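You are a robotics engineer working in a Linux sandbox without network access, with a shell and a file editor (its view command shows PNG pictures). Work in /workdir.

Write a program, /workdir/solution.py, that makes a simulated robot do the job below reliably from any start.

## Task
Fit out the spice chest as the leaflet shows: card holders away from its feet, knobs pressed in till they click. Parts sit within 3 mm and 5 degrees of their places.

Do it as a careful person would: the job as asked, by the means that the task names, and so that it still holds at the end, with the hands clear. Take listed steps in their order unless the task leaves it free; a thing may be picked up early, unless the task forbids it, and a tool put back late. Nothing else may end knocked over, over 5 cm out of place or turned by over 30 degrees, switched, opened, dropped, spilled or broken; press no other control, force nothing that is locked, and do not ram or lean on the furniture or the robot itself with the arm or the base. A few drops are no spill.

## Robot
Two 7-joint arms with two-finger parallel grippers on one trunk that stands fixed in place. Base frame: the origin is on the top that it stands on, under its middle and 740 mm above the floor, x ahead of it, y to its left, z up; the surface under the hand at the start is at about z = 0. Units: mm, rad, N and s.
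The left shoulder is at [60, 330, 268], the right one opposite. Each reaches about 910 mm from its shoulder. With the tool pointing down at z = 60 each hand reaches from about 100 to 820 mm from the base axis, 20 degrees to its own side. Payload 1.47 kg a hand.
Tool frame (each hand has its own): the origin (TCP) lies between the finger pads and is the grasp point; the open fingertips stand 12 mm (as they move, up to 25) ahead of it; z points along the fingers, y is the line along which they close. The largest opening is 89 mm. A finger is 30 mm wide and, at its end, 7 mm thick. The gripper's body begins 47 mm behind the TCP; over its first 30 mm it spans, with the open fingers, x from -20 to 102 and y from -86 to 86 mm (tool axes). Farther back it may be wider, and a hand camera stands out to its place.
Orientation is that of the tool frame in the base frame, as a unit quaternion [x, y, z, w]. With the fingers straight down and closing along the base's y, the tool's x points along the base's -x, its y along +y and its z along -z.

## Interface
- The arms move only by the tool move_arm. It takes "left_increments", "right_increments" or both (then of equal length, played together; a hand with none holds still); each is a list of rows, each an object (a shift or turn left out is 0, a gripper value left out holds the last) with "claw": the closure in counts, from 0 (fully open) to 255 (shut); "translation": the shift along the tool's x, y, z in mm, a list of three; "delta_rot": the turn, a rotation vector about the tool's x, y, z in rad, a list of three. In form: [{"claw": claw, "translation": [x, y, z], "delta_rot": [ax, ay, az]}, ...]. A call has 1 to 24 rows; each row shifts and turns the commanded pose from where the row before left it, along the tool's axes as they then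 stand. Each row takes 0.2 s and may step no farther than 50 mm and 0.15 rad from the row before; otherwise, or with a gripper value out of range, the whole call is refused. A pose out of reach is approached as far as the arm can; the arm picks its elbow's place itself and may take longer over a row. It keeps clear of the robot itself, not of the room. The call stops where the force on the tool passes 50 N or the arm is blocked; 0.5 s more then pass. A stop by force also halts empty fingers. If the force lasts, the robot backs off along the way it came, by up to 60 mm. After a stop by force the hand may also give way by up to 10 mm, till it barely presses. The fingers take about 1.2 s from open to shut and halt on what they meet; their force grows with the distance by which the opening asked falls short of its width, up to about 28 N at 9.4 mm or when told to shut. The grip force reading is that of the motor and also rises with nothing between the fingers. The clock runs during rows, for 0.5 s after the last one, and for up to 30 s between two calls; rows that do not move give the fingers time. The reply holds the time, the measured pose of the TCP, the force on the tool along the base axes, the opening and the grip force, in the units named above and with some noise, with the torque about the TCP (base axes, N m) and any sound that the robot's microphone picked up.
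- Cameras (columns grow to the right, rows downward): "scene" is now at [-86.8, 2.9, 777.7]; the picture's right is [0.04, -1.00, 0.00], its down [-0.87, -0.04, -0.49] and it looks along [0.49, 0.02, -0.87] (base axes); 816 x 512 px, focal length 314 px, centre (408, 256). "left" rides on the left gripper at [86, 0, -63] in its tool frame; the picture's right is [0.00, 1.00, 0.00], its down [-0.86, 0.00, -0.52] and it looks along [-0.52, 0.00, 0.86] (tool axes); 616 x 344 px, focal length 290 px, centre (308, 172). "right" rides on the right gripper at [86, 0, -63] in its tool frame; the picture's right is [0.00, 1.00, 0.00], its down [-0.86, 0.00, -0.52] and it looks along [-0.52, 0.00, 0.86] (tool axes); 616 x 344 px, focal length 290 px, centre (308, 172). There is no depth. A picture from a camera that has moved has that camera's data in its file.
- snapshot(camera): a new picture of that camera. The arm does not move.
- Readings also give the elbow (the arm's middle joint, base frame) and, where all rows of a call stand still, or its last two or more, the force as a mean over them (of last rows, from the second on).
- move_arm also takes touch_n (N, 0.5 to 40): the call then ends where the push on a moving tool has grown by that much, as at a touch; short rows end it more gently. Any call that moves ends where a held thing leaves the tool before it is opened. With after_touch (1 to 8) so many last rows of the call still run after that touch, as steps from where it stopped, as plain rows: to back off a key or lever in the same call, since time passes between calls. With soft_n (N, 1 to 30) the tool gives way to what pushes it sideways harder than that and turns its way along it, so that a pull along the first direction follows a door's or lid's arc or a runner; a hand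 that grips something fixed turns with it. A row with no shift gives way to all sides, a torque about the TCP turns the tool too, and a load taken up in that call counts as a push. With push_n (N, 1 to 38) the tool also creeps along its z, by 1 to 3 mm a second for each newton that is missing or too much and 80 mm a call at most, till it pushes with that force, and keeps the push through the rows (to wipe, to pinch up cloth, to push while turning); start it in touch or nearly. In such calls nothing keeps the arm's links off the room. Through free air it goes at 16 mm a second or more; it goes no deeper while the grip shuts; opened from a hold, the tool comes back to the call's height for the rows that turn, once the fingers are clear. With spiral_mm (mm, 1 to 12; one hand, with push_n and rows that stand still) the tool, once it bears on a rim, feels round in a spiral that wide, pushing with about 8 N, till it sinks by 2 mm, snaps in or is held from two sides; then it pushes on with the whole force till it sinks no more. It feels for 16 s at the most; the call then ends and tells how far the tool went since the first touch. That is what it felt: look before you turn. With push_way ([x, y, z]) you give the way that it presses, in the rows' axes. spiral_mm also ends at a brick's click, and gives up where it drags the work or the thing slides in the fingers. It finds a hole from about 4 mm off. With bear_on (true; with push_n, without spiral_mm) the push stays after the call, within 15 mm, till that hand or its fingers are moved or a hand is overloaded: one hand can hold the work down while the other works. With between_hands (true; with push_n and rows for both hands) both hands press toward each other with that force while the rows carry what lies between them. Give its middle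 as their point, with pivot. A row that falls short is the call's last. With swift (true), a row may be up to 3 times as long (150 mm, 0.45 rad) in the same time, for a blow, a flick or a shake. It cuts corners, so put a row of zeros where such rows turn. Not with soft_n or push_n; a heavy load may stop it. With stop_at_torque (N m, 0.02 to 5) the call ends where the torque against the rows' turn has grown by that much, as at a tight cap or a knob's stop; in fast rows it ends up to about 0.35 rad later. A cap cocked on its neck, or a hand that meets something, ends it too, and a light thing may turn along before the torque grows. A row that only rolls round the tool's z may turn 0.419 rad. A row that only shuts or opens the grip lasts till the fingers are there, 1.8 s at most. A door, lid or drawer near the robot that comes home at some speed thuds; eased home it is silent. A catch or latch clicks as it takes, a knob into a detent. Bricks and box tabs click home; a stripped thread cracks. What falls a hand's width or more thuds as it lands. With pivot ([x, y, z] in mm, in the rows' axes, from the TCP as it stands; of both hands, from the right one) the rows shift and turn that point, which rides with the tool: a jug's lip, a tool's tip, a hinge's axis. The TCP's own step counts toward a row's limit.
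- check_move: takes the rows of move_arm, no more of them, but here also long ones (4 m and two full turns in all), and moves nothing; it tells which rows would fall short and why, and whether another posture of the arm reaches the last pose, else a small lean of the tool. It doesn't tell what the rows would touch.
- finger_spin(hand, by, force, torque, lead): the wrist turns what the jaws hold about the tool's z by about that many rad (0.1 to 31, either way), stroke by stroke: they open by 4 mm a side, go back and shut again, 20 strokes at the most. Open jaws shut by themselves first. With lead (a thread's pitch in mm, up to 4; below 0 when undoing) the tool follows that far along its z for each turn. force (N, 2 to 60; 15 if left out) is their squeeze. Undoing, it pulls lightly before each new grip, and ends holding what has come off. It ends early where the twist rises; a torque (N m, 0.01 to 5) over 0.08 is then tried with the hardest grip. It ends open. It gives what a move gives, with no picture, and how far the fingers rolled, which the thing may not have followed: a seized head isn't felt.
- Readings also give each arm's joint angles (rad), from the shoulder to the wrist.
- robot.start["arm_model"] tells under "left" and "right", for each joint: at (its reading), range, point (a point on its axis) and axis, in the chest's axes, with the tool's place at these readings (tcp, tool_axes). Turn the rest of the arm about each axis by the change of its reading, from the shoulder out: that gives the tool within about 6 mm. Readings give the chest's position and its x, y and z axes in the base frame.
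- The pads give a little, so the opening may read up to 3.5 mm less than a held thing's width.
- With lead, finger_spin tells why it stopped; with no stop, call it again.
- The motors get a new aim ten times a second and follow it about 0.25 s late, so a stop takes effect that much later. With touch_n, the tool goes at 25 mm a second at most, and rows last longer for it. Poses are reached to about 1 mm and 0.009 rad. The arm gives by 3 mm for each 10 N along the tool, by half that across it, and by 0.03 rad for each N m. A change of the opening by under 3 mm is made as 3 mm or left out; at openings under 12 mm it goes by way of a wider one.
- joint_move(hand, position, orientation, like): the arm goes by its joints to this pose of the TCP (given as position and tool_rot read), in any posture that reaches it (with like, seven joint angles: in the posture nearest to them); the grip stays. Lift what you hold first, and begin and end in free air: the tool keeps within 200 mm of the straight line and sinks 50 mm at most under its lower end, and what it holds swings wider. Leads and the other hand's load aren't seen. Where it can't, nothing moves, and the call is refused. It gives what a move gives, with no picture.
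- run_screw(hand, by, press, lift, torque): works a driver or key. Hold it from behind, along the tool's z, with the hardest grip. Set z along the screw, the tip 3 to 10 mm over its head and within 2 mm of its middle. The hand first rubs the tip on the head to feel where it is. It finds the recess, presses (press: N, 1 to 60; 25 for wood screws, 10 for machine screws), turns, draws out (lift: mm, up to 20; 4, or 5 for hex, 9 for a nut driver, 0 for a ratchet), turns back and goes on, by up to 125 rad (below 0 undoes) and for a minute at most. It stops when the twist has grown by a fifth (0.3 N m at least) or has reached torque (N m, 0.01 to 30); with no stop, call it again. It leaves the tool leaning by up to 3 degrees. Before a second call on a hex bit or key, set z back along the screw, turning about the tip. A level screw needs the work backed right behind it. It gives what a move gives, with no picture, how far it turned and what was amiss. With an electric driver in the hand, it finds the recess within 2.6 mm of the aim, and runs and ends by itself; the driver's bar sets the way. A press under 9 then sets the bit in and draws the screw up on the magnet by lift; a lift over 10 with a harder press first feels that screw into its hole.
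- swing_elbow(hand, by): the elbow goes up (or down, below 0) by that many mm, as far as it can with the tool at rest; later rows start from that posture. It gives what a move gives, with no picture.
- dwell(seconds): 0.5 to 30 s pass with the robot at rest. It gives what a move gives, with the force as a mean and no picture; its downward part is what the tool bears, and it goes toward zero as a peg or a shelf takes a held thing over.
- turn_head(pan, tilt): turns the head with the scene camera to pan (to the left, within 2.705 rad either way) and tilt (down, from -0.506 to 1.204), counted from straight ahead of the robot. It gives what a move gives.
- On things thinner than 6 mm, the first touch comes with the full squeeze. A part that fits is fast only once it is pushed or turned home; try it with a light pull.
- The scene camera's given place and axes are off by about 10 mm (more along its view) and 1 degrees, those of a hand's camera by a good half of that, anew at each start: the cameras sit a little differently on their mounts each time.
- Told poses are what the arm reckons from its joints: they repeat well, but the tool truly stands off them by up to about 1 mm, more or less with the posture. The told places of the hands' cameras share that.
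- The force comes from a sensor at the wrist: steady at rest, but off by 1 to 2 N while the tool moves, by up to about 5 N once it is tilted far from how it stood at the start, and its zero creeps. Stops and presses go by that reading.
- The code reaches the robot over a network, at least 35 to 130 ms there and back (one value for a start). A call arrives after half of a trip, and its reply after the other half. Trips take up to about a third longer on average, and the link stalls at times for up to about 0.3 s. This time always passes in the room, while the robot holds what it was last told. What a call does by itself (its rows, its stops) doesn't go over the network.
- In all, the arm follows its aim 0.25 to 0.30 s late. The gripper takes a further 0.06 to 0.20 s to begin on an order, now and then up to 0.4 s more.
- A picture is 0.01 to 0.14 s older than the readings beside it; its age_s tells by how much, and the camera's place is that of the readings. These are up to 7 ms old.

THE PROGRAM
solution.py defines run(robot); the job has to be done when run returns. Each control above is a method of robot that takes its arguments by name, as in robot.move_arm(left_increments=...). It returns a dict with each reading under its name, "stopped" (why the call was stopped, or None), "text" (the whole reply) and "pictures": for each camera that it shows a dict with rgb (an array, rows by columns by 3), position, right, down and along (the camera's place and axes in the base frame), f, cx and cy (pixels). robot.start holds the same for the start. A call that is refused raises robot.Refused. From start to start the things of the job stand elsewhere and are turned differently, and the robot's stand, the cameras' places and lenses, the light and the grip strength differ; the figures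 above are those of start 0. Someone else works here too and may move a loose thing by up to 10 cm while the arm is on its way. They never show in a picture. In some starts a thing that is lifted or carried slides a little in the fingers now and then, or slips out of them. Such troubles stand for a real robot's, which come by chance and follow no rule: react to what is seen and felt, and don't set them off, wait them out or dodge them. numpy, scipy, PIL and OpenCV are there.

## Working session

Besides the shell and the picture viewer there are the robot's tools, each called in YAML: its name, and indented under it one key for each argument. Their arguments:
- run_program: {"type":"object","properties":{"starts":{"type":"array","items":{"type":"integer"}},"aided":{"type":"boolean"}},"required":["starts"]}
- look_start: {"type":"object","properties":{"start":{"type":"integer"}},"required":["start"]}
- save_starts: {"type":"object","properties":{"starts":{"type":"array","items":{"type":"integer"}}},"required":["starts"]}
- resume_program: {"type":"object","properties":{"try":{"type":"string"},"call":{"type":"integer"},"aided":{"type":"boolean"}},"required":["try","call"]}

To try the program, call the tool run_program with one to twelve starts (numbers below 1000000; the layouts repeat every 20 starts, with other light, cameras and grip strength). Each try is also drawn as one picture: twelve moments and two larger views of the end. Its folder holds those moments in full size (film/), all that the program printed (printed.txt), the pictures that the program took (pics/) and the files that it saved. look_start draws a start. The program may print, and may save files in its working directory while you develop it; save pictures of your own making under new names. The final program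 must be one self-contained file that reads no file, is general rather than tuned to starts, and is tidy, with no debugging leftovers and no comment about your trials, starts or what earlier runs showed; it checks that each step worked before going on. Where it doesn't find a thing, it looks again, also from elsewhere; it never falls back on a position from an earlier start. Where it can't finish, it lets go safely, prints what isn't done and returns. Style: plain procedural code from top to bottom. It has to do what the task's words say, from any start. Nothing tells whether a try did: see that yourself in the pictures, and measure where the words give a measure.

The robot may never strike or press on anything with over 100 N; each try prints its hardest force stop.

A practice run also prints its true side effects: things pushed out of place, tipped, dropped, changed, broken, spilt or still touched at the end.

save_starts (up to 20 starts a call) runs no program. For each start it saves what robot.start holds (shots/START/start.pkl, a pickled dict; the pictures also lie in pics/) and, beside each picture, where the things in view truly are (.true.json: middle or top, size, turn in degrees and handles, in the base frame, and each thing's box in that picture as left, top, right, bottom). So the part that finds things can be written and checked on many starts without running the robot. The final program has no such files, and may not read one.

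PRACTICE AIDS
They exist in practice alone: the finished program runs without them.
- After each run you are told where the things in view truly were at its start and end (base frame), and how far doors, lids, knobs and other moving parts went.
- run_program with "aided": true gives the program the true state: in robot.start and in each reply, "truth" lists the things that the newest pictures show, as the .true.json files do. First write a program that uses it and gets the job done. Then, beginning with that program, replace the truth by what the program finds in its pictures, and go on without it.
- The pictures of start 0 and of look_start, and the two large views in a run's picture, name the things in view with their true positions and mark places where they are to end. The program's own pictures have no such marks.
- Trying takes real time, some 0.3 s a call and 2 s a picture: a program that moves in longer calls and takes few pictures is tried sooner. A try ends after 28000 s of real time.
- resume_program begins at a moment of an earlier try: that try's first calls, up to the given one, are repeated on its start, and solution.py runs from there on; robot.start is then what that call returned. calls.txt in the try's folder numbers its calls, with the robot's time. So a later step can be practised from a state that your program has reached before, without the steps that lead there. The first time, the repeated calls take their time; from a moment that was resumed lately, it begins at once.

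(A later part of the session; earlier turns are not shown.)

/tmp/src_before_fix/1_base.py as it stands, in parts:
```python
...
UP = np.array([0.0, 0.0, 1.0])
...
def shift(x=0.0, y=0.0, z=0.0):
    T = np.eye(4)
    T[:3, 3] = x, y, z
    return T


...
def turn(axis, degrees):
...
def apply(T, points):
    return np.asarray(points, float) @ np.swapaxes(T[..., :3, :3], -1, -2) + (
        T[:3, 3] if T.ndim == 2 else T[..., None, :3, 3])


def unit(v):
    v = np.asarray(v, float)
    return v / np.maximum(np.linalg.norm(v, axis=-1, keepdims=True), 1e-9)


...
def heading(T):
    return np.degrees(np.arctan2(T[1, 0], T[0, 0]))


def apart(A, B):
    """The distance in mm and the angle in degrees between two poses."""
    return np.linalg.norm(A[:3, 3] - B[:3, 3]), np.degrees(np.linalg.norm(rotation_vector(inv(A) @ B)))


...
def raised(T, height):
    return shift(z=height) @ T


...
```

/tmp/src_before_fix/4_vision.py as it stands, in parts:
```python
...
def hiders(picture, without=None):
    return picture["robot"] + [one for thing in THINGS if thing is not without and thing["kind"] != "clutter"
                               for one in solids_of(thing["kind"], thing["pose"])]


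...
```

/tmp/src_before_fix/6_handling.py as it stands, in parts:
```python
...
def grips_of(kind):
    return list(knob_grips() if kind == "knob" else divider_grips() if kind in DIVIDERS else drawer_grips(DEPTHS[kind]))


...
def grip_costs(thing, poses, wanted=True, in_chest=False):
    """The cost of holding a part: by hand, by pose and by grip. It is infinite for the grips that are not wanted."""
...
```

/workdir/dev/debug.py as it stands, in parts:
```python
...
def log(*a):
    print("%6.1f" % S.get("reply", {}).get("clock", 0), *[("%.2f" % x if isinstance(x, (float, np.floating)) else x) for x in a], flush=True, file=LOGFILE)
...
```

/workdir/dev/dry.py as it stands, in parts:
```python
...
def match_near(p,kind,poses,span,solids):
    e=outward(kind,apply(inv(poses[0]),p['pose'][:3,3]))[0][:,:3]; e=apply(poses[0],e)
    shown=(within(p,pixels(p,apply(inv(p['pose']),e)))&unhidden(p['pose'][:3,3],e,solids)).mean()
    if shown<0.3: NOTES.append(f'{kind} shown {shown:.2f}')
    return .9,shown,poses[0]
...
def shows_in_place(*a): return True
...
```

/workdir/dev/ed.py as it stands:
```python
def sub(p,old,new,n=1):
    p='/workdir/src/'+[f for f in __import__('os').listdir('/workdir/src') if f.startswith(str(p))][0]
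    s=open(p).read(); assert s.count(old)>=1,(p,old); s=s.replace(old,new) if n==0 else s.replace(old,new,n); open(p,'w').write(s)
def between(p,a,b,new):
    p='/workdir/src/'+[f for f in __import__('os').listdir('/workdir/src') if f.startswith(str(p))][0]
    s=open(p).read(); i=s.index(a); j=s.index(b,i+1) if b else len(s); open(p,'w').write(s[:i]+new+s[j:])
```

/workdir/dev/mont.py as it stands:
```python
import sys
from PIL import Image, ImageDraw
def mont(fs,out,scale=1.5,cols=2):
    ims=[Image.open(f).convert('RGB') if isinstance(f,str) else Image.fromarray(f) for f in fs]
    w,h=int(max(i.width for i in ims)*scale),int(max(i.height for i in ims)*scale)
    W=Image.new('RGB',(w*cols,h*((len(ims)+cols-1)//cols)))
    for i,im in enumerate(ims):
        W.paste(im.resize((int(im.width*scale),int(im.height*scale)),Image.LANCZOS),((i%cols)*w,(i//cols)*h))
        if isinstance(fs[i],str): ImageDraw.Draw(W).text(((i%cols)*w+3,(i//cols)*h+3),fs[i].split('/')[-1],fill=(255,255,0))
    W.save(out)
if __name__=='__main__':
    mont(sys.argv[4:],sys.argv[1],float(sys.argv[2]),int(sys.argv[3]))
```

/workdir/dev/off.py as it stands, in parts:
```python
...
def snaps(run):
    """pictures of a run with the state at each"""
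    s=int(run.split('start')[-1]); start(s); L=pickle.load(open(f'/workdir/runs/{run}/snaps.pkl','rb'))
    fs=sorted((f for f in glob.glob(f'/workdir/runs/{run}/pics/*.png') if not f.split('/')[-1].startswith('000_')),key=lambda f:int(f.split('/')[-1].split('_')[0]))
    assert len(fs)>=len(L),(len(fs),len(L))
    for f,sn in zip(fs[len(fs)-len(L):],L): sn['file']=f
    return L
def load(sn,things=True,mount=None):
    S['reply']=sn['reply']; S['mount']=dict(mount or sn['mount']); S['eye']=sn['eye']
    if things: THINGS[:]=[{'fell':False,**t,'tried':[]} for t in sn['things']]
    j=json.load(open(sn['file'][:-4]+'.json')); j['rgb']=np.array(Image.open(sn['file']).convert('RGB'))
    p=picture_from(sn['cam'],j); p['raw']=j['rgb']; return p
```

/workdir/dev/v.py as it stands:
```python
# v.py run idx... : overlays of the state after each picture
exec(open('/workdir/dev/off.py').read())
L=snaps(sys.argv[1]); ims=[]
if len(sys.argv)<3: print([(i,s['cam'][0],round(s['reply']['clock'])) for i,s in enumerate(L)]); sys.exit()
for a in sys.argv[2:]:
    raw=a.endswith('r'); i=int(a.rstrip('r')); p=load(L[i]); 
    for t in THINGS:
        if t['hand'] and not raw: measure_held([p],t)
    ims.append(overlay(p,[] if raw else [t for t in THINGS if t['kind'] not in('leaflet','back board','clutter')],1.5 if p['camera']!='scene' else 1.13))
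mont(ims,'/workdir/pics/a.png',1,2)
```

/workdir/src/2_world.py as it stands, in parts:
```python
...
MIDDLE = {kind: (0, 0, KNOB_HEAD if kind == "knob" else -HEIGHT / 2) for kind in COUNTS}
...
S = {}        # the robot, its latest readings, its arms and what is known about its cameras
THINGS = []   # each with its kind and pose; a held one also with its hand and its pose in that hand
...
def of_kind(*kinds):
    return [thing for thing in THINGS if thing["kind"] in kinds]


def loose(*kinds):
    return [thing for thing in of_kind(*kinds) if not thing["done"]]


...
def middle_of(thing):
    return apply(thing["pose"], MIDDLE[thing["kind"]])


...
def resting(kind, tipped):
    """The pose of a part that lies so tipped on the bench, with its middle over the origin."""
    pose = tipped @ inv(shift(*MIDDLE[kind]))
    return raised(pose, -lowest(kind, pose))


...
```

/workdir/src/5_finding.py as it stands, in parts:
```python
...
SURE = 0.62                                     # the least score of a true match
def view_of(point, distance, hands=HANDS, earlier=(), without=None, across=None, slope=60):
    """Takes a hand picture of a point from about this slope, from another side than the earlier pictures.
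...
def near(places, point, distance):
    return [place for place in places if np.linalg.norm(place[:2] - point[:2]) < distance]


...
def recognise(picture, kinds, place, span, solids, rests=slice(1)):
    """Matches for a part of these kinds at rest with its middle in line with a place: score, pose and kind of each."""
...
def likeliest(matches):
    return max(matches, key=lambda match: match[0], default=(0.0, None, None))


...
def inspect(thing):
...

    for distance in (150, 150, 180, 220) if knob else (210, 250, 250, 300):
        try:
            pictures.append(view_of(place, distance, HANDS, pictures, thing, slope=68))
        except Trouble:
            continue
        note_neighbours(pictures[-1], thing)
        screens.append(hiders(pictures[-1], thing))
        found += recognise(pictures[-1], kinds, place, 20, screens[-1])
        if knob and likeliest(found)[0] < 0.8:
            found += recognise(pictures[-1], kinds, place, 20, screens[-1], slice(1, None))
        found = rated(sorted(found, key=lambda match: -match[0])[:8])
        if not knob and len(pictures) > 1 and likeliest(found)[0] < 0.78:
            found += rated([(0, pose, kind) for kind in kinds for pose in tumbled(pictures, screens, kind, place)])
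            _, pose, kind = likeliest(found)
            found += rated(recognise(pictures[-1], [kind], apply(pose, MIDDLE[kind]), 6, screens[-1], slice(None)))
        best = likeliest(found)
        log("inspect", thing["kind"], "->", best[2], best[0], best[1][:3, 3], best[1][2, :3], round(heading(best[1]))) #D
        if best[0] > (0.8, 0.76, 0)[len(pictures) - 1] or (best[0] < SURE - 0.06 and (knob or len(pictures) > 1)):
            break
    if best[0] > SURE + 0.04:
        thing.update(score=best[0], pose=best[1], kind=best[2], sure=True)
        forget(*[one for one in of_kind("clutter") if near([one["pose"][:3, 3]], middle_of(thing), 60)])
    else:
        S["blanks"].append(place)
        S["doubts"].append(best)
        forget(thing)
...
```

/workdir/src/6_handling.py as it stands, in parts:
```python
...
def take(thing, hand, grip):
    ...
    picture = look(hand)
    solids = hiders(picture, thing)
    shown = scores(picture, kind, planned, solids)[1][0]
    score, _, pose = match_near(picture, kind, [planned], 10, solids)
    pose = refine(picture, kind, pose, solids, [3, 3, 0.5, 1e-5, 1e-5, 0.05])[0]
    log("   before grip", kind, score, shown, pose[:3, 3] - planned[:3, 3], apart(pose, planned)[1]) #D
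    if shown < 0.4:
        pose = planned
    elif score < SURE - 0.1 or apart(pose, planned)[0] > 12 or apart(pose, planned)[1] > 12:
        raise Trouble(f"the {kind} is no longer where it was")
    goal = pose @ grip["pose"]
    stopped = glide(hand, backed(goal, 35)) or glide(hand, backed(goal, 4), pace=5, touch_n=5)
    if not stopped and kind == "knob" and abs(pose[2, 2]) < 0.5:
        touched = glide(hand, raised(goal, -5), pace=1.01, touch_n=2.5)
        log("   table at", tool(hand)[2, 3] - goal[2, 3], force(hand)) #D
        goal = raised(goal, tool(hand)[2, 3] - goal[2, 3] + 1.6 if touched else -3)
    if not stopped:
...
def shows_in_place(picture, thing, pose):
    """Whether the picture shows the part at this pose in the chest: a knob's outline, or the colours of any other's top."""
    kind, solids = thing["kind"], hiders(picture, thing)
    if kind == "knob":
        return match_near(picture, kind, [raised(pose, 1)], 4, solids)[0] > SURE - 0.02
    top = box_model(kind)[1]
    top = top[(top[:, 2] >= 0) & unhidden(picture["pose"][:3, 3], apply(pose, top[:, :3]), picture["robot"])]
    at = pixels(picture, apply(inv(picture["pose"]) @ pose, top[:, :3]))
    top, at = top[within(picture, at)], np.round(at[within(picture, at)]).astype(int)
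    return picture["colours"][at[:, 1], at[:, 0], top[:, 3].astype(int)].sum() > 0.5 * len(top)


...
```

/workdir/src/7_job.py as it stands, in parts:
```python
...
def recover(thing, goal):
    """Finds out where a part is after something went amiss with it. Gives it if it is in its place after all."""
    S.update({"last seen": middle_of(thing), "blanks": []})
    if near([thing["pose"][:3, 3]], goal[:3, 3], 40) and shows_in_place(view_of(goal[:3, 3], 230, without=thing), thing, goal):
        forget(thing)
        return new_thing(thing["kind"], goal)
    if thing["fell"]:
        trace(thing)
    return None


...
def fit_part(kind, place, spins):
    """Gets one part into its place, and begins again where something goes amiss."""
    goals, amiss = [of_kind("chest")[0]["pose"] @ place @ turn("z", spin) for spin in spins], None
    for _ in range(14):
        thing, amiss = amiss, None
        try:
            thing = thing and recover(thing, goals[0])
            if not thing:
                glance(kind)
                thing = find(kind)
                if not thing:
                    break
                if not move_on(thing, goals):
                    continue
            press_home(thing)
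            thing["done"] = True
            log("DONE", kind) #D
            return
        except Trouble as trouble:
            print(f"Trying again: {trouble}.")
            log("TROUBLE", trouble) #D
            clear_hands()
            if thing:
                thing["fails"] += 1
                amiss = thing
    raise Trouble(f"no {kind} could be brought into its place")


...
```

View /workdir/pics/a.png

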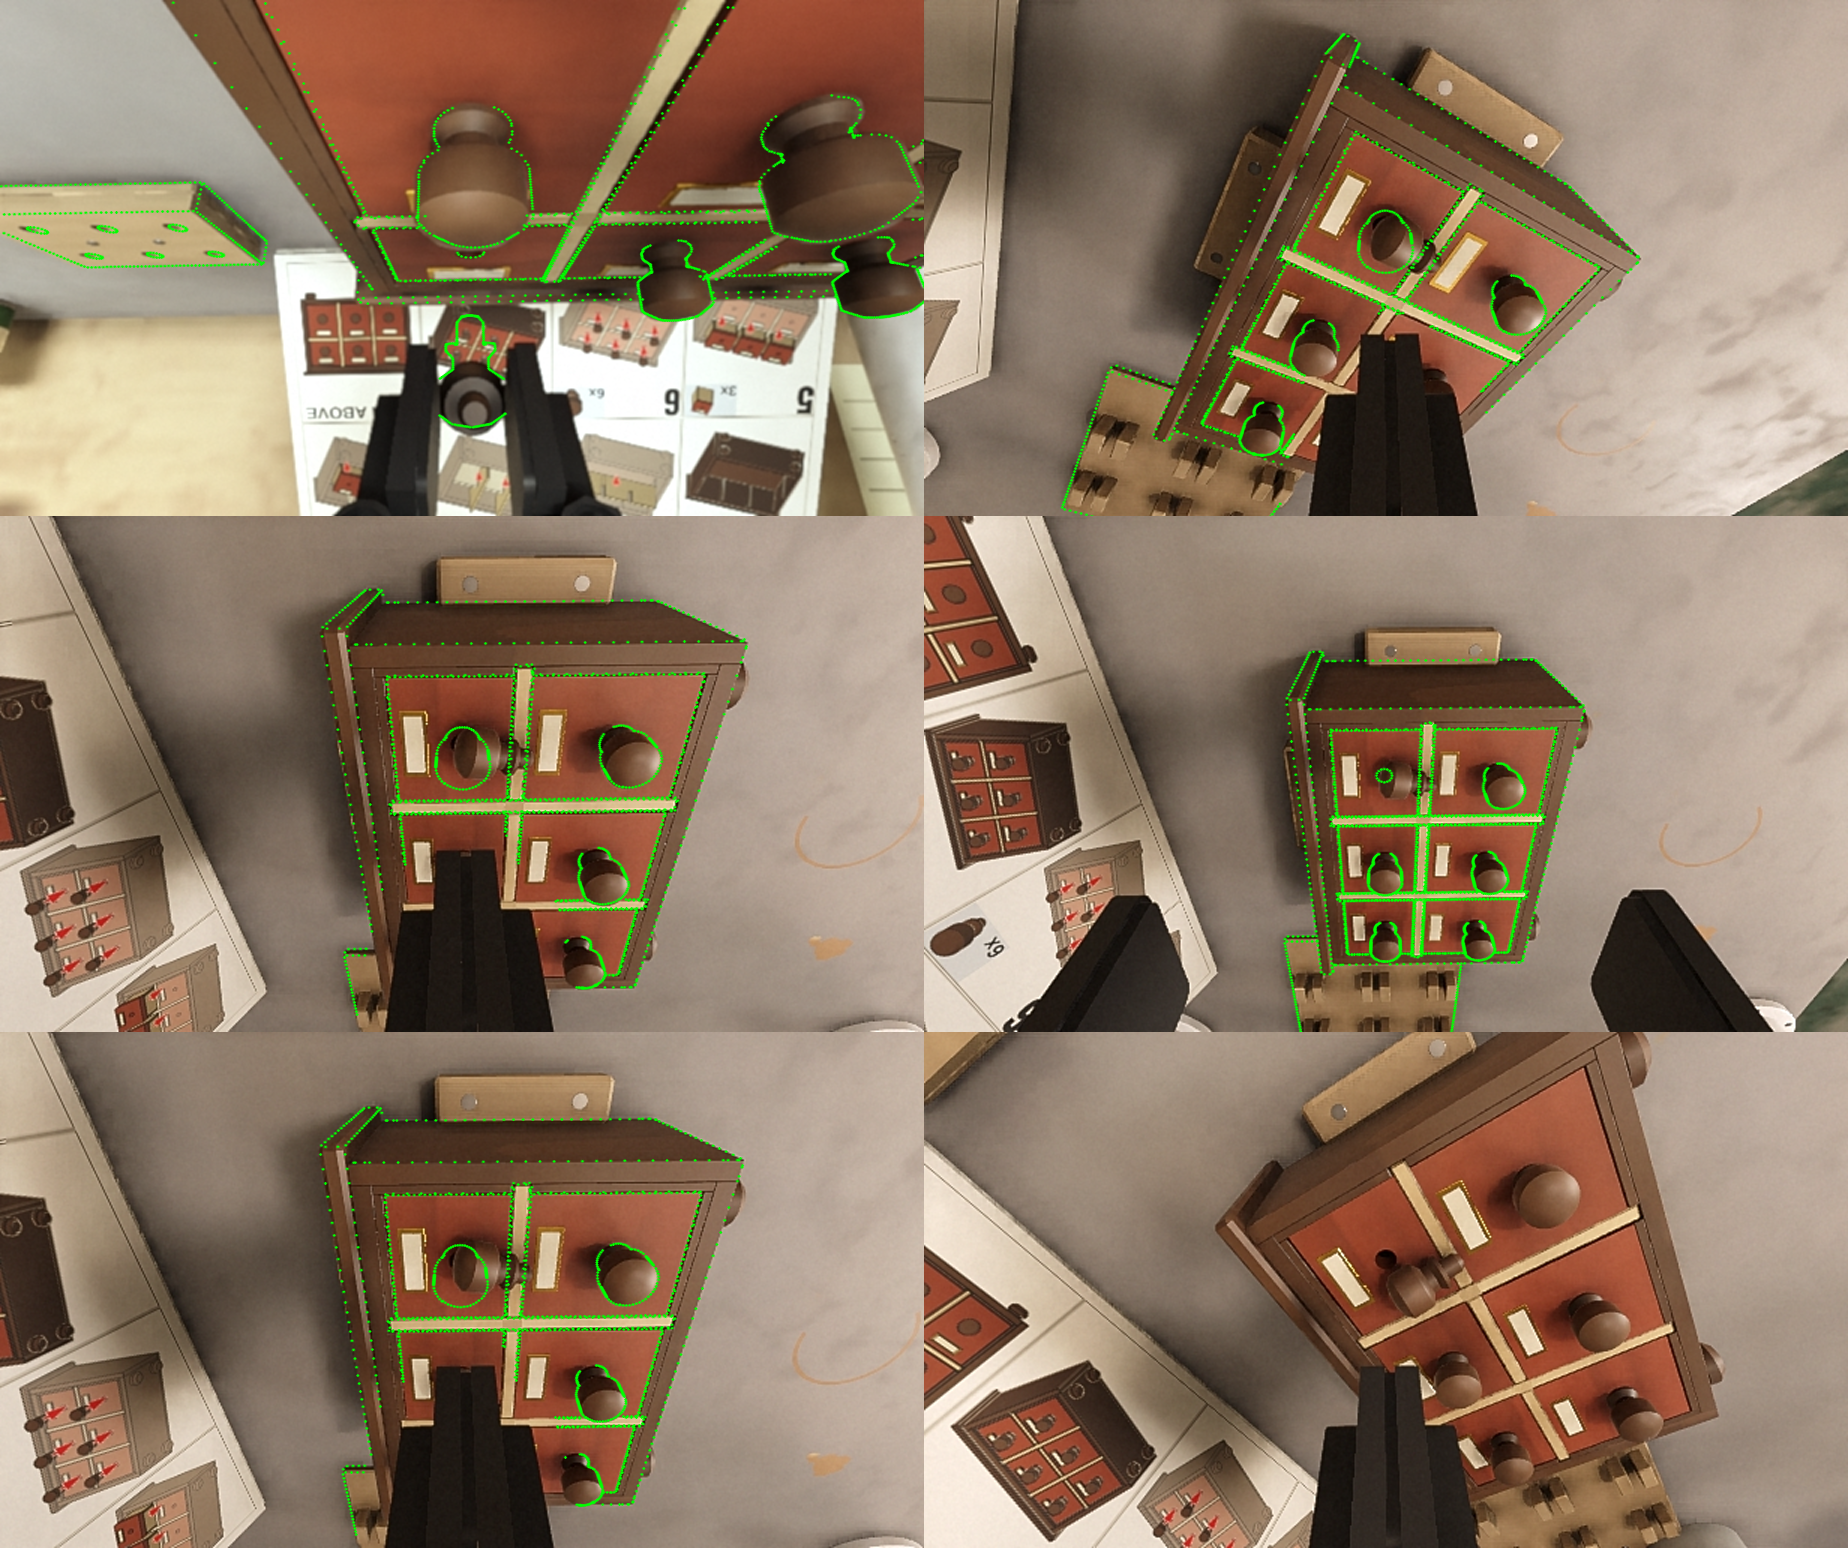

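```bash
cd /workdir && grep -h "held knob" runs/02[3-9]*/log.txt runs/03*/log.txt | awk '{printf "%.2f\n", int($4*50)/50}' | sort | uniq -c | awk '{printf "%s:%s ", $2,$1}'; echo; grep  "held knob" runs/02[3-9]*/log.txt runs/03*/log.txt | awk '$5<0.68 || $6<0.55' | cut -c1-150; echo; grep -h "before grip knob" runs/02[3-9]*/log.txt runs/03*/log.txt | awk '$6>0.4{printf "%.2f\n", int($5*25)/25}' | sort | uniq -c | awk '{printf "%s:%s ", $2,$1}'; echo; grep -h "  chest [0-9]" runs/02[3-9]*/log.txt runs/03*/log.txt | awk '{printf "%.2f\n", int($3*25)/25}' | sort | uniq -c | awk '{printf "%s:%s ", $2,$1}';  python3 dev/v.py 031_start102 118 119 116 115
```

```text
0.38:1 0.42:2 0.46:3 0.48:3 0.50:4 0.52:3 0.54:1 0.56:10 0.58:4 0.60:11 0.62:5 0.64:8 0.66:13 0.68:14 0.70:11 0.72:15 0.74:13 0.76:26 0.78:15 0.80:18 0.82:25 0.84:12 0.86:24 0.88:3 
runs/023_start13/log.txt: 678.5    held knob 0.63 0.83 [ 0.5  -0.09 -0.98] [ 0.    2.23 -0.  ]
runs/023_start13/log.txt: 732.9    held knob 0.59 0.83 [-0.09 -0.04 -0.57] [-0.02  1.62  0.01]
runs/023_start8/log.txt: 919.0    held knob 0.50 0.82 [ 1.08  0.24 -0.11] [-0.11  1.65  0.09]
runs/023_start9/log.txt: 721.6    held knob 0.56 0.88 [-0.15  0.18 -0.23] [-0.07  1.76  0.06]
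runs/023_start9/log.txt: 831.6    held knob 0.65 0.88 [ 0.9  -0.09 -0.66] [ 0.04  1.87 -0.03]
runs/023_start9/log.txt: 961.0    held knob 0.56 0.71 [ 0.17 -0.07 -0.7 ] [ 0.04  1.33 -0.03]
runs/025_start13/log.txt: 610.4    held knob 0.59 0.95 [-0.06 -0.16  0.44] [ 0.07  1.06 -0.06]
runs/025_start14/log.txt: 824.0    held knob 0.60 0.82 [ 0.39 -0.04 -1.77] [-0.01  0.7   0.01]
runs/025_start15/log.txt: 940.8    held knob 0.58 0.73 [-0.5   0.38  2.4 ] [-0.12 -0.7   0.1 ]
runs/025_start15/log.txt: 969.5    held knob 0.52 0.73 [-0.06  0.33  2.29] [-0.18  0.38  0.15]
runs/025_start15/log.txt: 998.4    held knob 0.52 0.77 [0.48 0.1  2.  ] [-0.18  2.    0.15]
runs/025_start16/log.txt: 718.1    held knob 0.64 0.88 [ 0.11  0.02 -0.26] [-0.    2.03  0.  ]
runs/025_start16/log.txt: 826.1    held knob 0.67 0.93 [ 0.44  0.14 -0.54] [-0.05  1.15  0.05]
runs/025_start16/log.txt: 928.7    held knob 0.42 0.74 [ 0.17  0.24 -0.58] [-0.09  0.86  0.07]
runs/025_start19/log.txt: 875.4    held knob 0.50 0.89 [ 0.04 -0.03 -1.01] [ 0.03  1.09 -0.02]
runs/025_start19/log.txt: 989.6    held knob 0.67 0.78 [ 0.08 -0.1  -1.13] [ 0.07  1.12 -0.05]
runs/025_start5/log.txt: 704.3    held knob 0.53 0.93 [-0.23 -0.1  -0.09] [ 0.03  1.27 -0.02]
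runs/025_start5/log.txt:1428.0    held knob 0.66 0.63 [-1.01  0.39  0.71] [-0.05 22.9   0.04]
runs/025_start7/log.txt: 746.8    held knob 0.49 0.90 [ 0.12 -0.07 -1.08] [ 0.04  0.81 -0.03]
runs/025_start7/log.txt: 815.1    held knob 0.46 0.91 [ 0.69  0.03 -0.99] [-0.01  1.37  0.01]
runs/025_start7/log.txt: 917.1    held knob 0.60 0.88 [-0.95 -0.04 -0.17] [ 0.02  0.96 -0.01]
runs/026_start21/log.txt: 612.4    held knob 0.66 0.89 [ 0.69  0.17 -1.33] [-0.1   1.17  0.08]
runs/026_start23/log.txt: 844.1    held knob 0.56 0.92 [ 0.44  0.05 -0.31] [0.   1.08 0.  ]
runs/026_start23/log.txt: 904.6    held knob 0.65 0.75 [-0.31  0.03  0.38] [-0.01 -1.07  0.01]
runs/026_start28/log.txt: 766.4    held knob 0.56 0.99 [-0.28  0.01 -1.01] [ 0.03  0.23 -0.03]
runs/026_start28/log.txt: 864.9    held knob 0.63 0.98 [ 0.4  -0.01 -0.99] [ 0.04  0.59 -0.03]
runs/026_start28/log.txt: 921.3    held knob 0.42 0.73 [ 0.51  0.14 -0.34] [-0.07  1.13  0.06]
runs/026_start29/log.txt: 789.4    held knob 0.60 0.89 [-0.15 -0.02 -0.35] [ 0.02  1.86 -0.01]
runs/026_start29/log.txt: 940.2    held knob 0.64 0.71 [-2.28  0.05  1.5 ] [-0.02 18.99  0.02]
runs/026_start32/log.txt: 679.2    held knob 0.47 0.58 [ 1.09 -0.56 -0.1 ] [ 0.22 -0.11 -0.17]
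runs/026_start32/log.txt: 794.2    held knob 0.39 0.81 [ 0.21  0.02 -0.3 ] [-0.03  1.41  0.02]
runs/026_start32/log.txt: 857.1    held knob 0.56 0.94 [ 0.06 -0.1  -1.2 ] [ 0.07  1.38 -0.05]
runs/026_start34/log.txt: 664.3    held knob 0.48 0.92 [ 0.66 -0.04 -0.83] [ 0.03  1.57 -0.02]
runs/026_start34/log.txt: 843.9    held knob 0.55 0.80 [-0.93  0.03 -1.28] [-0.03  1.19  0.03]
runs/026_start38/log.txt: 629.1    held knob 0.64 0.94 [ 0.32  0.   -1.43] [ 0.01  1.63 -0.  ]
runs/026_start38/log.txt: 740.5    held knob 0.57 0.92 [ 0.49 -0.04 -1.33] [-0.01  1.65  0.01]
runs/026_start38/log.txt: 842.4    held knob 0.63 0.78 [ 0.59  0.05 -0.98] [-0.03  2.13  0.03]
runs/026_start38/log.txt: 914.9    held knob 0.62 0.83 [ 1.44  0.04 -0.7 ] [-0.03  1.51  0.03]
runs/031_start102/log.txt:1552.2    held knob 0.49 0.49 [ 0.58 -0.2   1.37] [ 0.04  5.03 -0.03]
runs/031_start103/log.txt: 828.9    held knob 0.61 0.95 [-0.48 -0.05 -0.32] [ 0.03  2.05 -0.02]
runs/031_start103/log.txt: 891.9    held knob 0.63 0.84 [ 1.09  0.29 -0.72] [-0.13  1.05  0.08]
runs/031_start103/log.txt: 952.8    held knob 0.51 0.80 [ 0.78 -0.01 -1.82] [ 0.02  1.53 -0.01]
runs/031_start113/log.txt: 729.2    held knob 0.67 0.87 [ 0.5  -0.08 -0.27] [ 0.05  0.43 -0.02]
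runs/031_start113/log.txt: 788.5    held knob 0.59 0.79 [-0.42 -0.22  0.5 ] [ 0.11  0.94 -0.08]
runs/031_start113/log.txt: 844.7    held knob 0.67 0.83 [-0.23  0.01 -0.26] [ 0.02  1.5  -0.01]
runs/031_start114/log.txt: 723.2    held knob 0.67 0.94 [ 0.07 -0.12 -0.87] [ 0.06  1.21 -0.04]
runs/031_start114/log.txt: 838.3    held knob 0.67 0.79 [ 0.2  -0.02 -1.11] [-0.    1.31  0.  ]
runs/031_start115/log.txt: 968.9    held knob 0.67 0.85 [ 0.68 -0.1  -0.43] [ 0.08  0.09 -0.06]

0.52:1 0.60:1 0.64:1 0.68:5 0.72:12 0.76:26 0.80:43 0.84:65 0.88:137 0.92:49 
0.40:3 0.44:2 0.48:2 0.52:9 0.56:14 0.60:24 0.64:34 0.68:50 0.72:76 0.76:96 0.80:143 0.84:122 0.88:97 0.92:61 0.96:7 
```

View /workdir/pics/a.png

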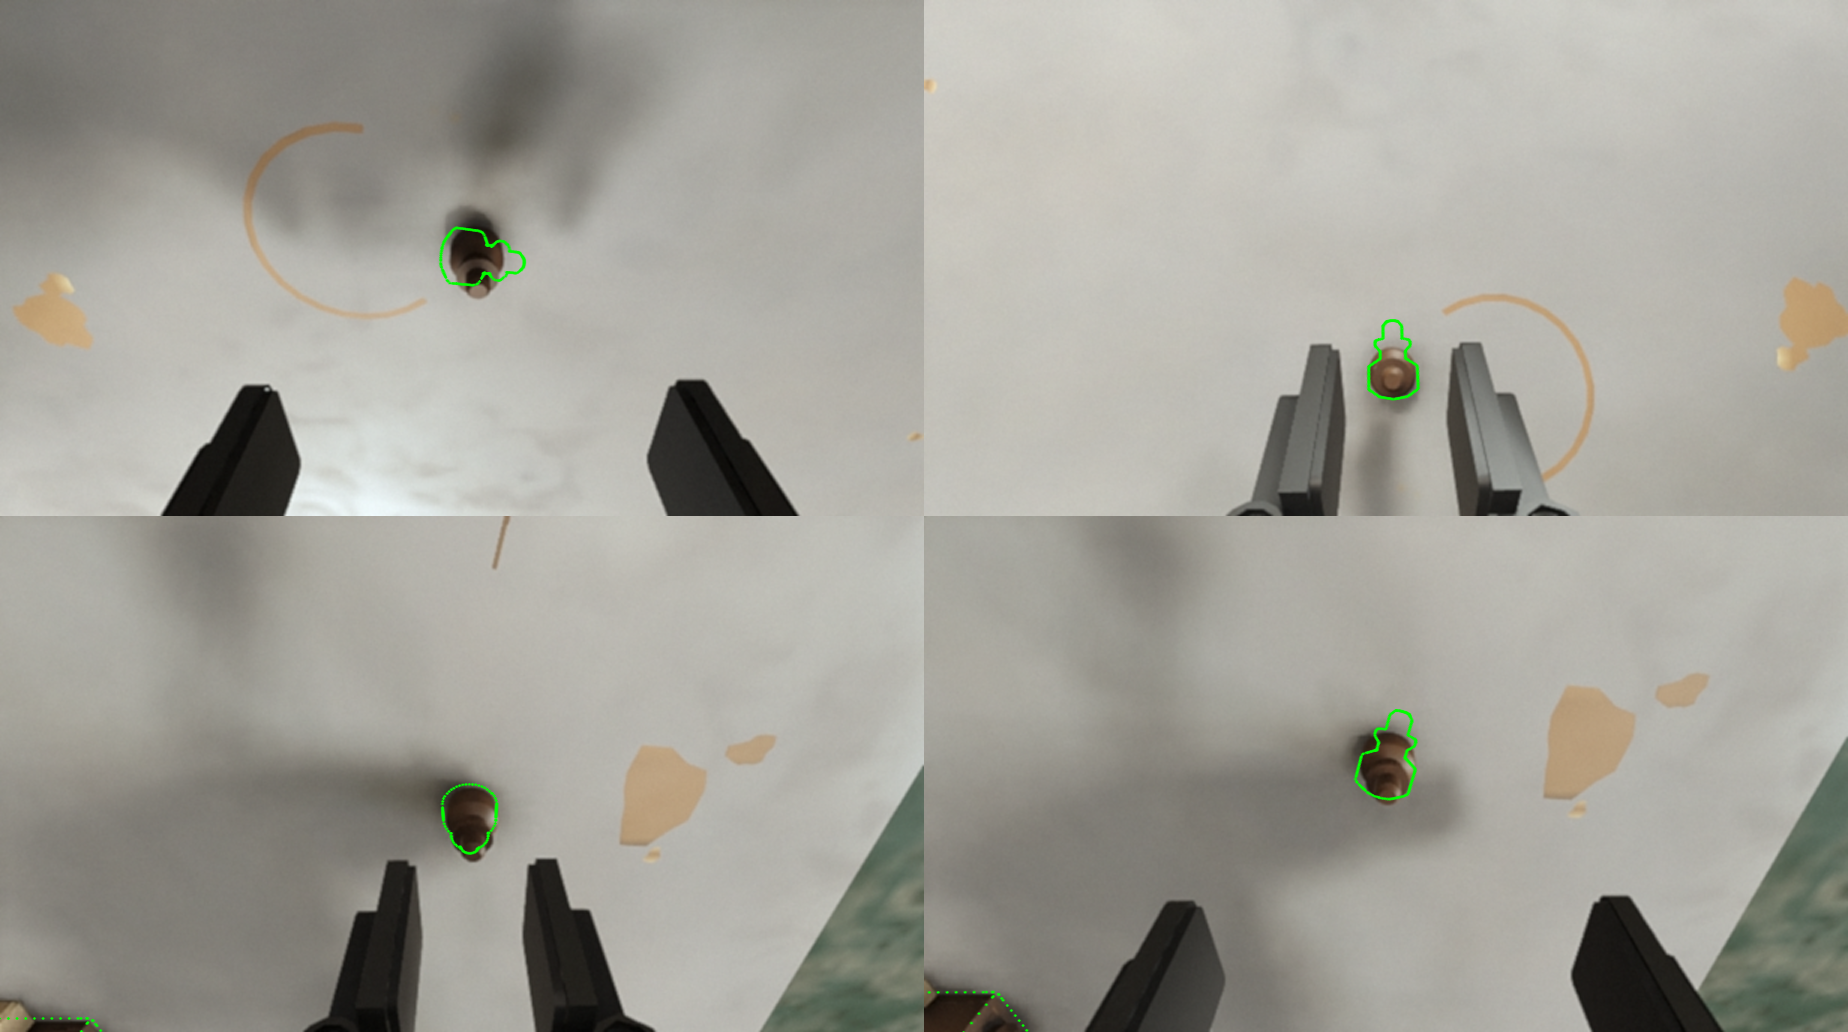

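```bash
cd /workdir && cat > /tmp/k1.py <<'EOF'
exec(open('/workdir/dev/off.py').read())
import re
part=int(sys.argv[1]); out=[]
runs=sorted(os.path.basename(d) for d in glob.glob('/workdir/runs/031_*')+glob.glob('/workdir/runs/026_*'))
for run in runs[part::2]:
    L=snaps(run); clocks=np.array([s['reply']['clock'] for s in L])
    for line in open(f'/workdir/runs/{run}/log.txt'):
        m=re.match(r'\s*([\d.]+) inspect knob -> knob ([\d.]+) \[([^\]]*)\]',line)
        if not m or float(m[2])<0.7: continue
        k=np.flatnonzero(clocks<=float(m[1])+.06)[-1]; p=load(L[k]); place=np.array(m[3].split(),float)
        if place[2]>12 and abs(place[2]-18)<1: continue
        th=min(of_kind('knob'),key=lambda t:np.linalg.norm(middle_of(t)-place)); solids=hiders(p,th); place=middle_of(th)
        a=likeliest(recognise(p,['knob'],place,20,solids)); b=likeliest(recognise(p,['knob'],place,20,solids,slice(1,None)))
        look_dir=unit(p['pose'][:2,2]); ang=np.degrees(np.arccos(np.clip(unit(a[1][:2,2])@look_dir,-1,1)))
        print(run,k,'%.2f %.2f %.2f ang %.0f'%(a[0],b[0],a[0]-b[0],ang),'up' if b[1][2,2]<0 else 'hole',flush=True)
EOF
(python3 /tmp/k1.py 0 > /tmp/k10.txt & python3 /tmp/k1.py 1 > /tmp/k11.txt; wait); cat /tmp/k1[01].txt | wc -l;  cat /tmp/k1[01].txt | sort -k5 -n | head -40
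```

```text
228
026_start20 86 0.78 0.78 -0.00 ang 177 up
026_start20 87 0.81 0.77 0.04 ang 176 up
031_start102 115 0.85 0.81 0.04 ang 179 up
026_start24 78 0.77 0.72 0.05 ang 141 up
031_start102 118 0.88 0.83 0.05 ang 174 up
031_start116 96 0.71 0.65 0.06 ang 38 up
026_start29 80 0.74 0.66 0.08 ang 33 up
031_start110 104 0.72 0.64 0.08 ang 134 up
031_start106 73 0.89 0.80 0.09 ang 104 up
031_start116 71 0.90 0.81 0.09 ang 101 up
031_start119 117 0.80 0.70 0.09 ang 175 up
026_start21 71 0.93 0.83 0.10 ang 180 up
026_start24 60 0.96 0.86 0.10 ang 179 up
026_start24 82 0.96 0.86 0.10 ang 179 up
026_start38 83 0.94 0.85 0.10 ang 179 up
031_start102 110 0.79 0.69 0.10 ang 60 up
026_start32 82 0.94 0.84 0.11 ang 176 up
026_start38 80 0.83 0.72 0.11 ang 166 up
031_start111 74 0.76 0.66 0.11 ang 72 up
031_start116 97 0.80 0.69 0.11 ang 144 up
026_start32 73 0.77 0.64 0.12 ang 163 up
026_start32 90 0.94 0.83 0.12 ang 180 up
031_start110 103 0.70 0.59 0.12 ang 14 up
031_start110 107 0.92 0.80 0.12 ang 180 up
031_start117 112 0.84 0.71 0.12 ang 156 up
031_start119 118 0.79 0.67 0.12 ang 66 up
026_start28 53 0.84 0.71 0.13 ang 8 up
026_start28 58 0.79 0.66 0.13 ang 65 up
026_start29 62 0.77 0.63 0.13 ang 32 up
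026_start29 67 0.90 0.78 0.13 ang 64 up
026_start32 63 0.84 0.70 0.13 ang 177 up
031_start106 94 0.82 0.69 0.13 ang 180 up
031_start107 81 0.86 0.74 0.13 ang 157 up
031_start111 75 0.68 0.55 0.13 ang 50 up
031_start111 76 0.84 0.71 0.13 ang 166 up
031_start119 137 0.71 0.58 0.13 ang 154 up
026_start23 61 0.79 0.65 0.14 ang 12 up
026_start24 65 0.85 0.71 0.14 ang 166 up
026_start32 68 0.86 0.72 0.14 ang 60 up
031_start111 89 0.86 0.71 0.14 ang 161 up
```

```bash
cd /workdir && cat > /tmp/k2.py <<'EOF'
exec(open('/workdir/dev/off.py').read())
part=int(sys.argv[1])
runs=sorted(os.path.basename(d) for d in glob.glob('/workdir/runs/031_*')+glob.glob('/workdir/runs/026_*'))
for run in runs[part::2]:
    L=snaps(run)
    for k,sn in enumerate(L):
        if sn['cam']=='scene' or sn['reply'][sn['cam']+'_grip_width']>3: continue
        th=[t for t in sn['things'] if t['kind']=='knob' and not t['done'] and abs(t['pose'][2,3]-80)<1]
        if not th: continue
        p=load(sn); th=[t for t in loose('knob') if abs(t['pose'][2,3]-80)<1][0]; solids=hiders(p,th)
        sc,sh,pose=match_near(p,'knob',[raised(th['pose'],1)],4,solids)
        b=likeliest(recognise(p,['knob'],apply(th['pose'],[0,0,8]),8,solids,slice(None)))
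        print(run,k,'%.2f off %.1f other %.2f lead %.2f'%(sc,apart(pose,th['pose'])[0],b[0],sc-b[0]),flush=True)
EOF
(python3 /tmp/k2.py 0 > /tmp/k10.txt & python3 /tmp/k2.py 1 > /tmp/k11.txt; wait); cat /tmp/k1[01].txt | wc -l;  cat /tmp/k1[01].txt | sort -k9 -n | head -26; echo;  cat /tmp/k1[01].txt | grep -v "start102 1[2-4]" | sort -k5 -n | tail -3; cat /tmp/k1[01].txt | grep -v "start102 1[2-4]" | sort -k3 -n | head -5; for k in "deep drawer" "shallow drawer" "long divider" "short divider"; do grep -h "before grip $k" runs/02[3-9]*/log.txt runs/03*/log.txt | awk '$7>0.4{printf "%.2f\n", int($6*25)/25}' | sort | uniq -c | awk '{printf "%s:%s ", $2,$1}'; echo; done
```

```text
138
031_start102 145 0.60 off 9.2 other 0.82 lead -0.22
031_start102 141 0.66 off 10.8 other 0.82 lead -0.16
031_start102 133 0.67 off 11.7 other 0.82 lead -0.14
031_start102 139 0.70 off 10.6 other 0.83 lead -0.13
031_start102 131 0.69 off 11.0 other 0.81 lead -0.12
031_start102 137 0.71 off 10.8 other 0.83 lead -0.12
031_start102 143 0.70 off 10.6 other 0.81 lead -0.11
031_start102 122 0.68 off 7.2 other 0.78 lead -0.10
031_start102 129 0.71 off 13.6 other 0.81 lead -0.10
031_start102 125 0.71 off 10.5 other 0.81 lead -0.09
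031_start102 127 0.72 off 13.5 other 0.81 lead -0.09
031_start102 135 0.72 off 10.3 other 0.81 lead -0.09
031_start102 124 0.70 off 8.3 other 0.76 lead -0.06
031_start102 121 0.75 off 4.5 other 0.80 lead -0.05
031_start117 92 0.80 off 1.5 other 0.75 lead 0.05
026_start28 88 0.81 off 1.0 other 0.75 lead 0.06
026_start29 104 0.80 off 1.1 other 0.73 lead 0.07
026_start34 71 0.76 off 1.1 other 0.68 lead 0.07
031_start110 123 0.79 off 1.3 other 0.72 lead 0.07
031_start114 76 0.77 off 1.3 other 0.69 lead 0.07
026_start23 74 0.82 off 1.4 other 0.73 lead 0.08
026_start29 91 0.74 off 1.0 other 0.66 lead 0.08
031_start107 71 0.80 off 1.2 other 0.72 lead 0.08
031_start107 87 0.76 off 1.6 other 0.69 lead 0.08
031_start110 98 0.84 off 1.3 other 0.76 lead 0.08
031_start111 87 0.80 off 2.6 other 0.72 lead 0.08

031_start111 87 0.80 off 2.6 other 0.72 lead 0.08
031_start111 79 0.83 off 3.1 other 0.71 lead 0.12
031_start111 104 0.81 off 3.3 other 0.72 lead 0.09
026_start29 91 0.74 off 1.0 other 0.66 lead 0.08
026_start32 85 0.74 off 1.5 other 0.64 lead 0.10
031_start113 81 0.74 off 1.0 other 0.65 lead 0.09
026_start28 70 0.76 off 2.3 other 0.61 lead 0.15
026_start34 71 0.76 off 1.1 other 0.68 lead 0.07
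0.04:1 0.12:2 0.28:1 0.60:2 0.64:4 0.68:5 0.72:6 0.76:21 0.80:47 0.84:37 0.88:39 0.92:14 
0.08:1 0.16:1 0.64:1 0.72:6 0.76:15 0.80:37 0.84:45 0.88:33 0.92:6 
0.60:1 0.68:1 0.72:8 0.76:8 0.80:9 0.84:7 0.88:12 0.92:5 
0.64:1 0.68:1 0.72:1 0.80:5 0.84:3 0.88:28 0.92:36 0.96:11 
```

```bash
cd /workdir && cat > /tmp/e3.py <<'EOF'
exec(open('/workdir/dev/ed.py').read())
sub(5,'''        found += recognise(pictures[-1], kinds, place, 20, screens[-1])
        if knob and likeliest(found)[0] < 0.8:
            found += recognise(pictures[-1], kinds, place, 20, screens[-1], slice(1, None))
''','''        found += recognise(pictures[-1], kinds, place, 20, screens[-1], slice(None if knob else 1))
''')
sub(5,'''        if best[0] > (0.8, 0.76, 0)[len(pictures) - 1] or''','''        rival = likeliest([match for match in found if abs(match[1][2, 2] - best[1][2, 2]) > 0.5])[0]
        if best[0] > (max(0.8, rival + 0.12), 0.76, 0)[len(pictures) - 1] or''')
sub(6,'elif score < SURE - 0.1 or','elif score < SURE - 0.06 or')
sub(6,'''        return match_near(picture, kind, [raised(pose, 1)], 4, solids)[0] > SURE - 0.02
''','''        lying = likeliest(recognise(picture, [kind], apply(pose, 8 * UP), 8, solids))[0]
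        return match_near(picture, kind, [raised(pose, 1)], 4, solids)[0] > max(SURE - 0.02, lying - 0.01)
''')
sub(7,'''    if near([thing["pose"][:3, 3]], goal[:3, 3], 40) and shows_in_place(view_of(goal[:3, 3], 230, without=thing), thing, goal):
''','''    hopeful = near([thing["pose"][:3, 3]], goal[:3, 3], 40) and (thing["tried"] or not thing["fell"])
    if hopeful and shows_in_place(view_of(goal[:3, 3], 230, without=thing), thing, goal):
''')
sub(7,'for _ in range(14):','for _ in range(20):')
EOF
python3 /tmp/e3.py; grep -n "" runs/031_start102/calls.txt | awk -F'[ :]+' '{print}' | grep " 15[56][0-9]\.[0-9]" | cut -c1-120; head -3 runs/031_start102/calls.txt; grep -B8 -A12 "no way to handle" runs/031_start110/log.txt | cut -c1-170
```

```text
850:850 1551.3 s joint_move
851:851 1552.2 s move_arm
852:852 1552.3 s snapshot
853:853 1553.9 s move_arm
854:854 1556.0 s move_arm
855:855 1557.0 s move_arm
856:856 1558.3 s move_arm
857:857 1559.4 s move_arm
858:858 1561.2 s joint_move
859:859 1562.9 s joint_move
860:860 1564.6 s joint_move
861:861 1566.1 s joint_move
862:862 1568.2 s move_arm
863:863 1568.3 s snapshot
864:864 1569.5 s move_arm
1 3.8 s joint_move
2 7.2 s joint_move
3 8.4 s turn_head
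1060.7    press [ 0.87  0.52 -0.38] [-1.21 -1.07 13.58]
1061.5    HEARD snap
1061.5    press [ 0.77  0.52 -1.08] [-2.91 -2.67 17.78]
1064.8 DONE knob
1068.7    part? knob 0.59 [40. 50. 10.] [32.39 50.65  6.85] [-0.97 -0.    0.24]
1098.4 inspect knob -> knob 0.66 [350.82 149.99   6.85] [-0.97  0.    0.24] 36
1111.8 inspect knob -> knob 0.66 [351.28 148.55   6.85] [-0.97 -0.    0.24] 45
1123.3 inspect knob -> knob 0.69 [351.38 148.49   6.85] [-0.97 -0.    0.24] 43
1123.3 TROUBLE no way to handle the knob where it lies
1132.7    part? knob 0.57 [42.5 50.  10. ] [32.75 50.21  6.85] [-0.97  0.    0.24]
1132.7    part? knob 0.55 [157.5  22.5  10. ] [174.73  24.21  12.85] [-0.97  0.    0.24]
1160.8 inspect knob -> knob 0.91 [616.75  11.51   6.85] [-0.97  0.    0.24] -113
1160.8 PLAN knob left True 1.08 [616.75  11.51   6.85] [-0.97  0.    0.24] -> [339.99  10.12  80.  ] [-0. -0.  1.] lean 38 width 19.00
1174.2    before grip knob 0.81 1.00 [ 0.28 -0.49 -0.02] 0.40
1179.7    table at -2.65 [0.1 2.  0.6]
1181.9    gripped 18.40 [ 0.18  1.66 -0.25]
1189.4    chest 0.67 [-0.73 -0.17  0.22] [-0.01  0.19 -0.06]
1189.4    held knob 0.82 0.94 [ 0.68 -0.05 -0.23] [ 0.03  1.75 -0.02]
1189.4    room 5.87 short 2.50
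1193.4    peck 0 at -0.23 [0.5 1.4 0.2] False
1193.4    seated [0.5 1.4 0.2] 18.40 short 2.50
```

```bash
cd /workdir && awk '$1>1190' runs/031_start110/log.txt | grep "inspect\|PLAN\|TROUBLE\|before grip\|gripped\|DONE" | cut -c1-190 | tail -22; python3 dev/v.py 031_start110 | tr ')' '\n' | awk -F'[ ,(]+' '$4>1090 && $4<1125 || $4>1550' | tr '\n' ' '
```

```text
1370.1 inspect knob -> knob 0.41 [319.81  89.83   6.85] [-0.97 -0.    0.24] 132
1377.5 inspect knob -> knob 0.54 [359.7  157.29  22.  ] [-0.  0. -1.] -137
1381.2 inspect knob -> knob 0.68 [350.17 149.81   6.85] [-0.97  0.    0.24] 35
1392.1 inspect knob -> knob 0.72 [350.91 148.92   6.85] [-0.97 -0.    0.24] 44
1402.9 inspect knob -> knob 0.73 [351.08 148.38   6.85] [-0.97 -0.    0.24] 45
1402.9 PLAN knob right False 8.13 [351.08 148.38   6.85] [-0.97 -0.    0.24] -> [ 400.   -186.42    6.85] [-0.97  0.    0.24] lean 0 width 26.58
1409.9    before grip knob 0.74 1.00 [0.69 0.13 0.18] 0.56
1417.4    gripped 19.20 [0.18 0.33 0.08]
1462.8 inspect knob -> knob 0.92 [ 402.76 -190.43    6.85] [-0.97  0.    0.24] -91
1462.8 PLAN knob right True 1.08 [ 402.76 -190.43    6.85] [-0.97  0.    0.24] -> [459.99  10.24  80.  ] [-0.  0.  1.] lean 38 width 19.00
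1475.8    before grip knob 0.79 1.00 [-0.37 -0.16 -0.04] 0.02
1483.5    gripped 18.40 [0.35 0.69 0.11]
1511.9 DONE knob
1649.8 inspect knob -> knob 0.87 [649.66 315.65   6.85] [-0.97  0.    0.24] -158
1649.8 PLAN knob left False 8.86 [649.66 315.65   6.85] [-0.97  0.    0.24] -> [ 406.79 -211.76    6.85] [-0.97  0.    0.24] lean 30 width 29.78
1655.9    before grip knob 0.89 1.00 [-0.24  0.59  0.05] 0.83
1663.5    gripped 30.00 [ 0.    1.31 -0.46]
1690.3 inspect knob -> knob 0.91 [ 406.63 -212.74    6.85] [-0.97  0.    0.24] 119
1690.3 PLAN knob right True 1.08 [ 406.63 -212.74    6.85] [-0.97  0.    0.24] -> [459.93  70.24  80.  ] [-0.  0.  1.] lean 38 width 19.00
1703.7    before grip knob 0.90 1.00 [-0.11  0.17 -0.16] 0.06
1711.0    gripped 18.40 [ 0.08  0.2  -0.07]
1747.6 DONE knob
, (83, 'r', 1098 , (84, 'l', 1112 , (85, 'r', 1123 , (113, 'r', 1573 , (114, 'r', 1591 , (115, 'l', 1614 , (116, 'l', 1629 , (117, 'l', 1650 , (118, 'l', 1656 , (119, 's', 1686 , (120, 'l', 1690 , (121, 'r', 1704 , (122, 'r', 1718 , (123, 'r', 1736 
```

```bash
cd /workdir && cat > /tmp/k3.py <<'EOF'
exec(open('/workdir/dev/off.py').read())
L=snaps('031_start110'); p=load(L[85]); S['arms']=L[85]['arms']
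th=min(of_kind('knob'),key=lambda t:np.linalg.norm(middle_of(t)[:2]-[356,153])); C=of_kind('chest')[0]['pose']
for t in THINGS:
    if np.linalg.norm(t['pose'][:2,3]-[356,153])<200 and not t['done']: print(t['kind'],t['pose'][:3,3],round(heading(t['pose'])))
G=grips_of('knob')
for dy in (-8,-4,0,4,8):
    row=[]
    for yaw in range(0,360,15):
        P=shift(358,156+dy)@turn('z',yaw)@resting('knob',turn('y',76)); c=grip_costs(th,[P]); row.append(int(np.isfinite(c).sum()))
    print(dy,row)
P=shift(351.38,148.49,6.85)@turn('z',43)@turn('y',76); print(np.isfinite(grip_costs(th,[P])).sum(), apply(P,MIDDLE['knob']))
EOF
python3 /tmp/k3.py; python3 dev/v.py 031_start110 83 84 85 82
```

```text
chest [399.97  37.18  -0.  ] 0
leaflet [375.22 232.41  -0.  ] 0
knob [352.07 148.71   6.85] 46
knob [346.28 149.73   6.85] -83
knob [298.48 101.17   6.85] -117
-8 [8, 4, 4, 0, 0, 0, 0, 0, 0, 0, 0, 0, 0, 0, 0, 0, 0, 0, 4, 4, 4, 12, 18, 14]
-4 [18, 8, 8, 4, 0, 0, 0, 0, 0, 0, 0, 0, 0, 4, 8, 8, 0, 4, 4, 8, 16, 26, 20, 20]
0 [22, 18, 10, 6, 4, 0, 0, 0, 0, 0, 0, 0, 4, 8, 9, 13, 10, 4, 18, 22, 19, 32, 34, 32]
4 [36, 24, 28, 16, 7, 9, 2, 0, 0, 0, 4, 4, 12, 20, 24, 20, 19, 28, 27, 32, 37, 36, 32, 40]
8 [40, 38, 37, 31, 15, 13, 10, 6, 8, 8, 8, 13, 27, 35, 39, 38, 36, 45, 44, 50, 40, 44, 49, 46]
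0 [361.31 157.75  10.24]
```

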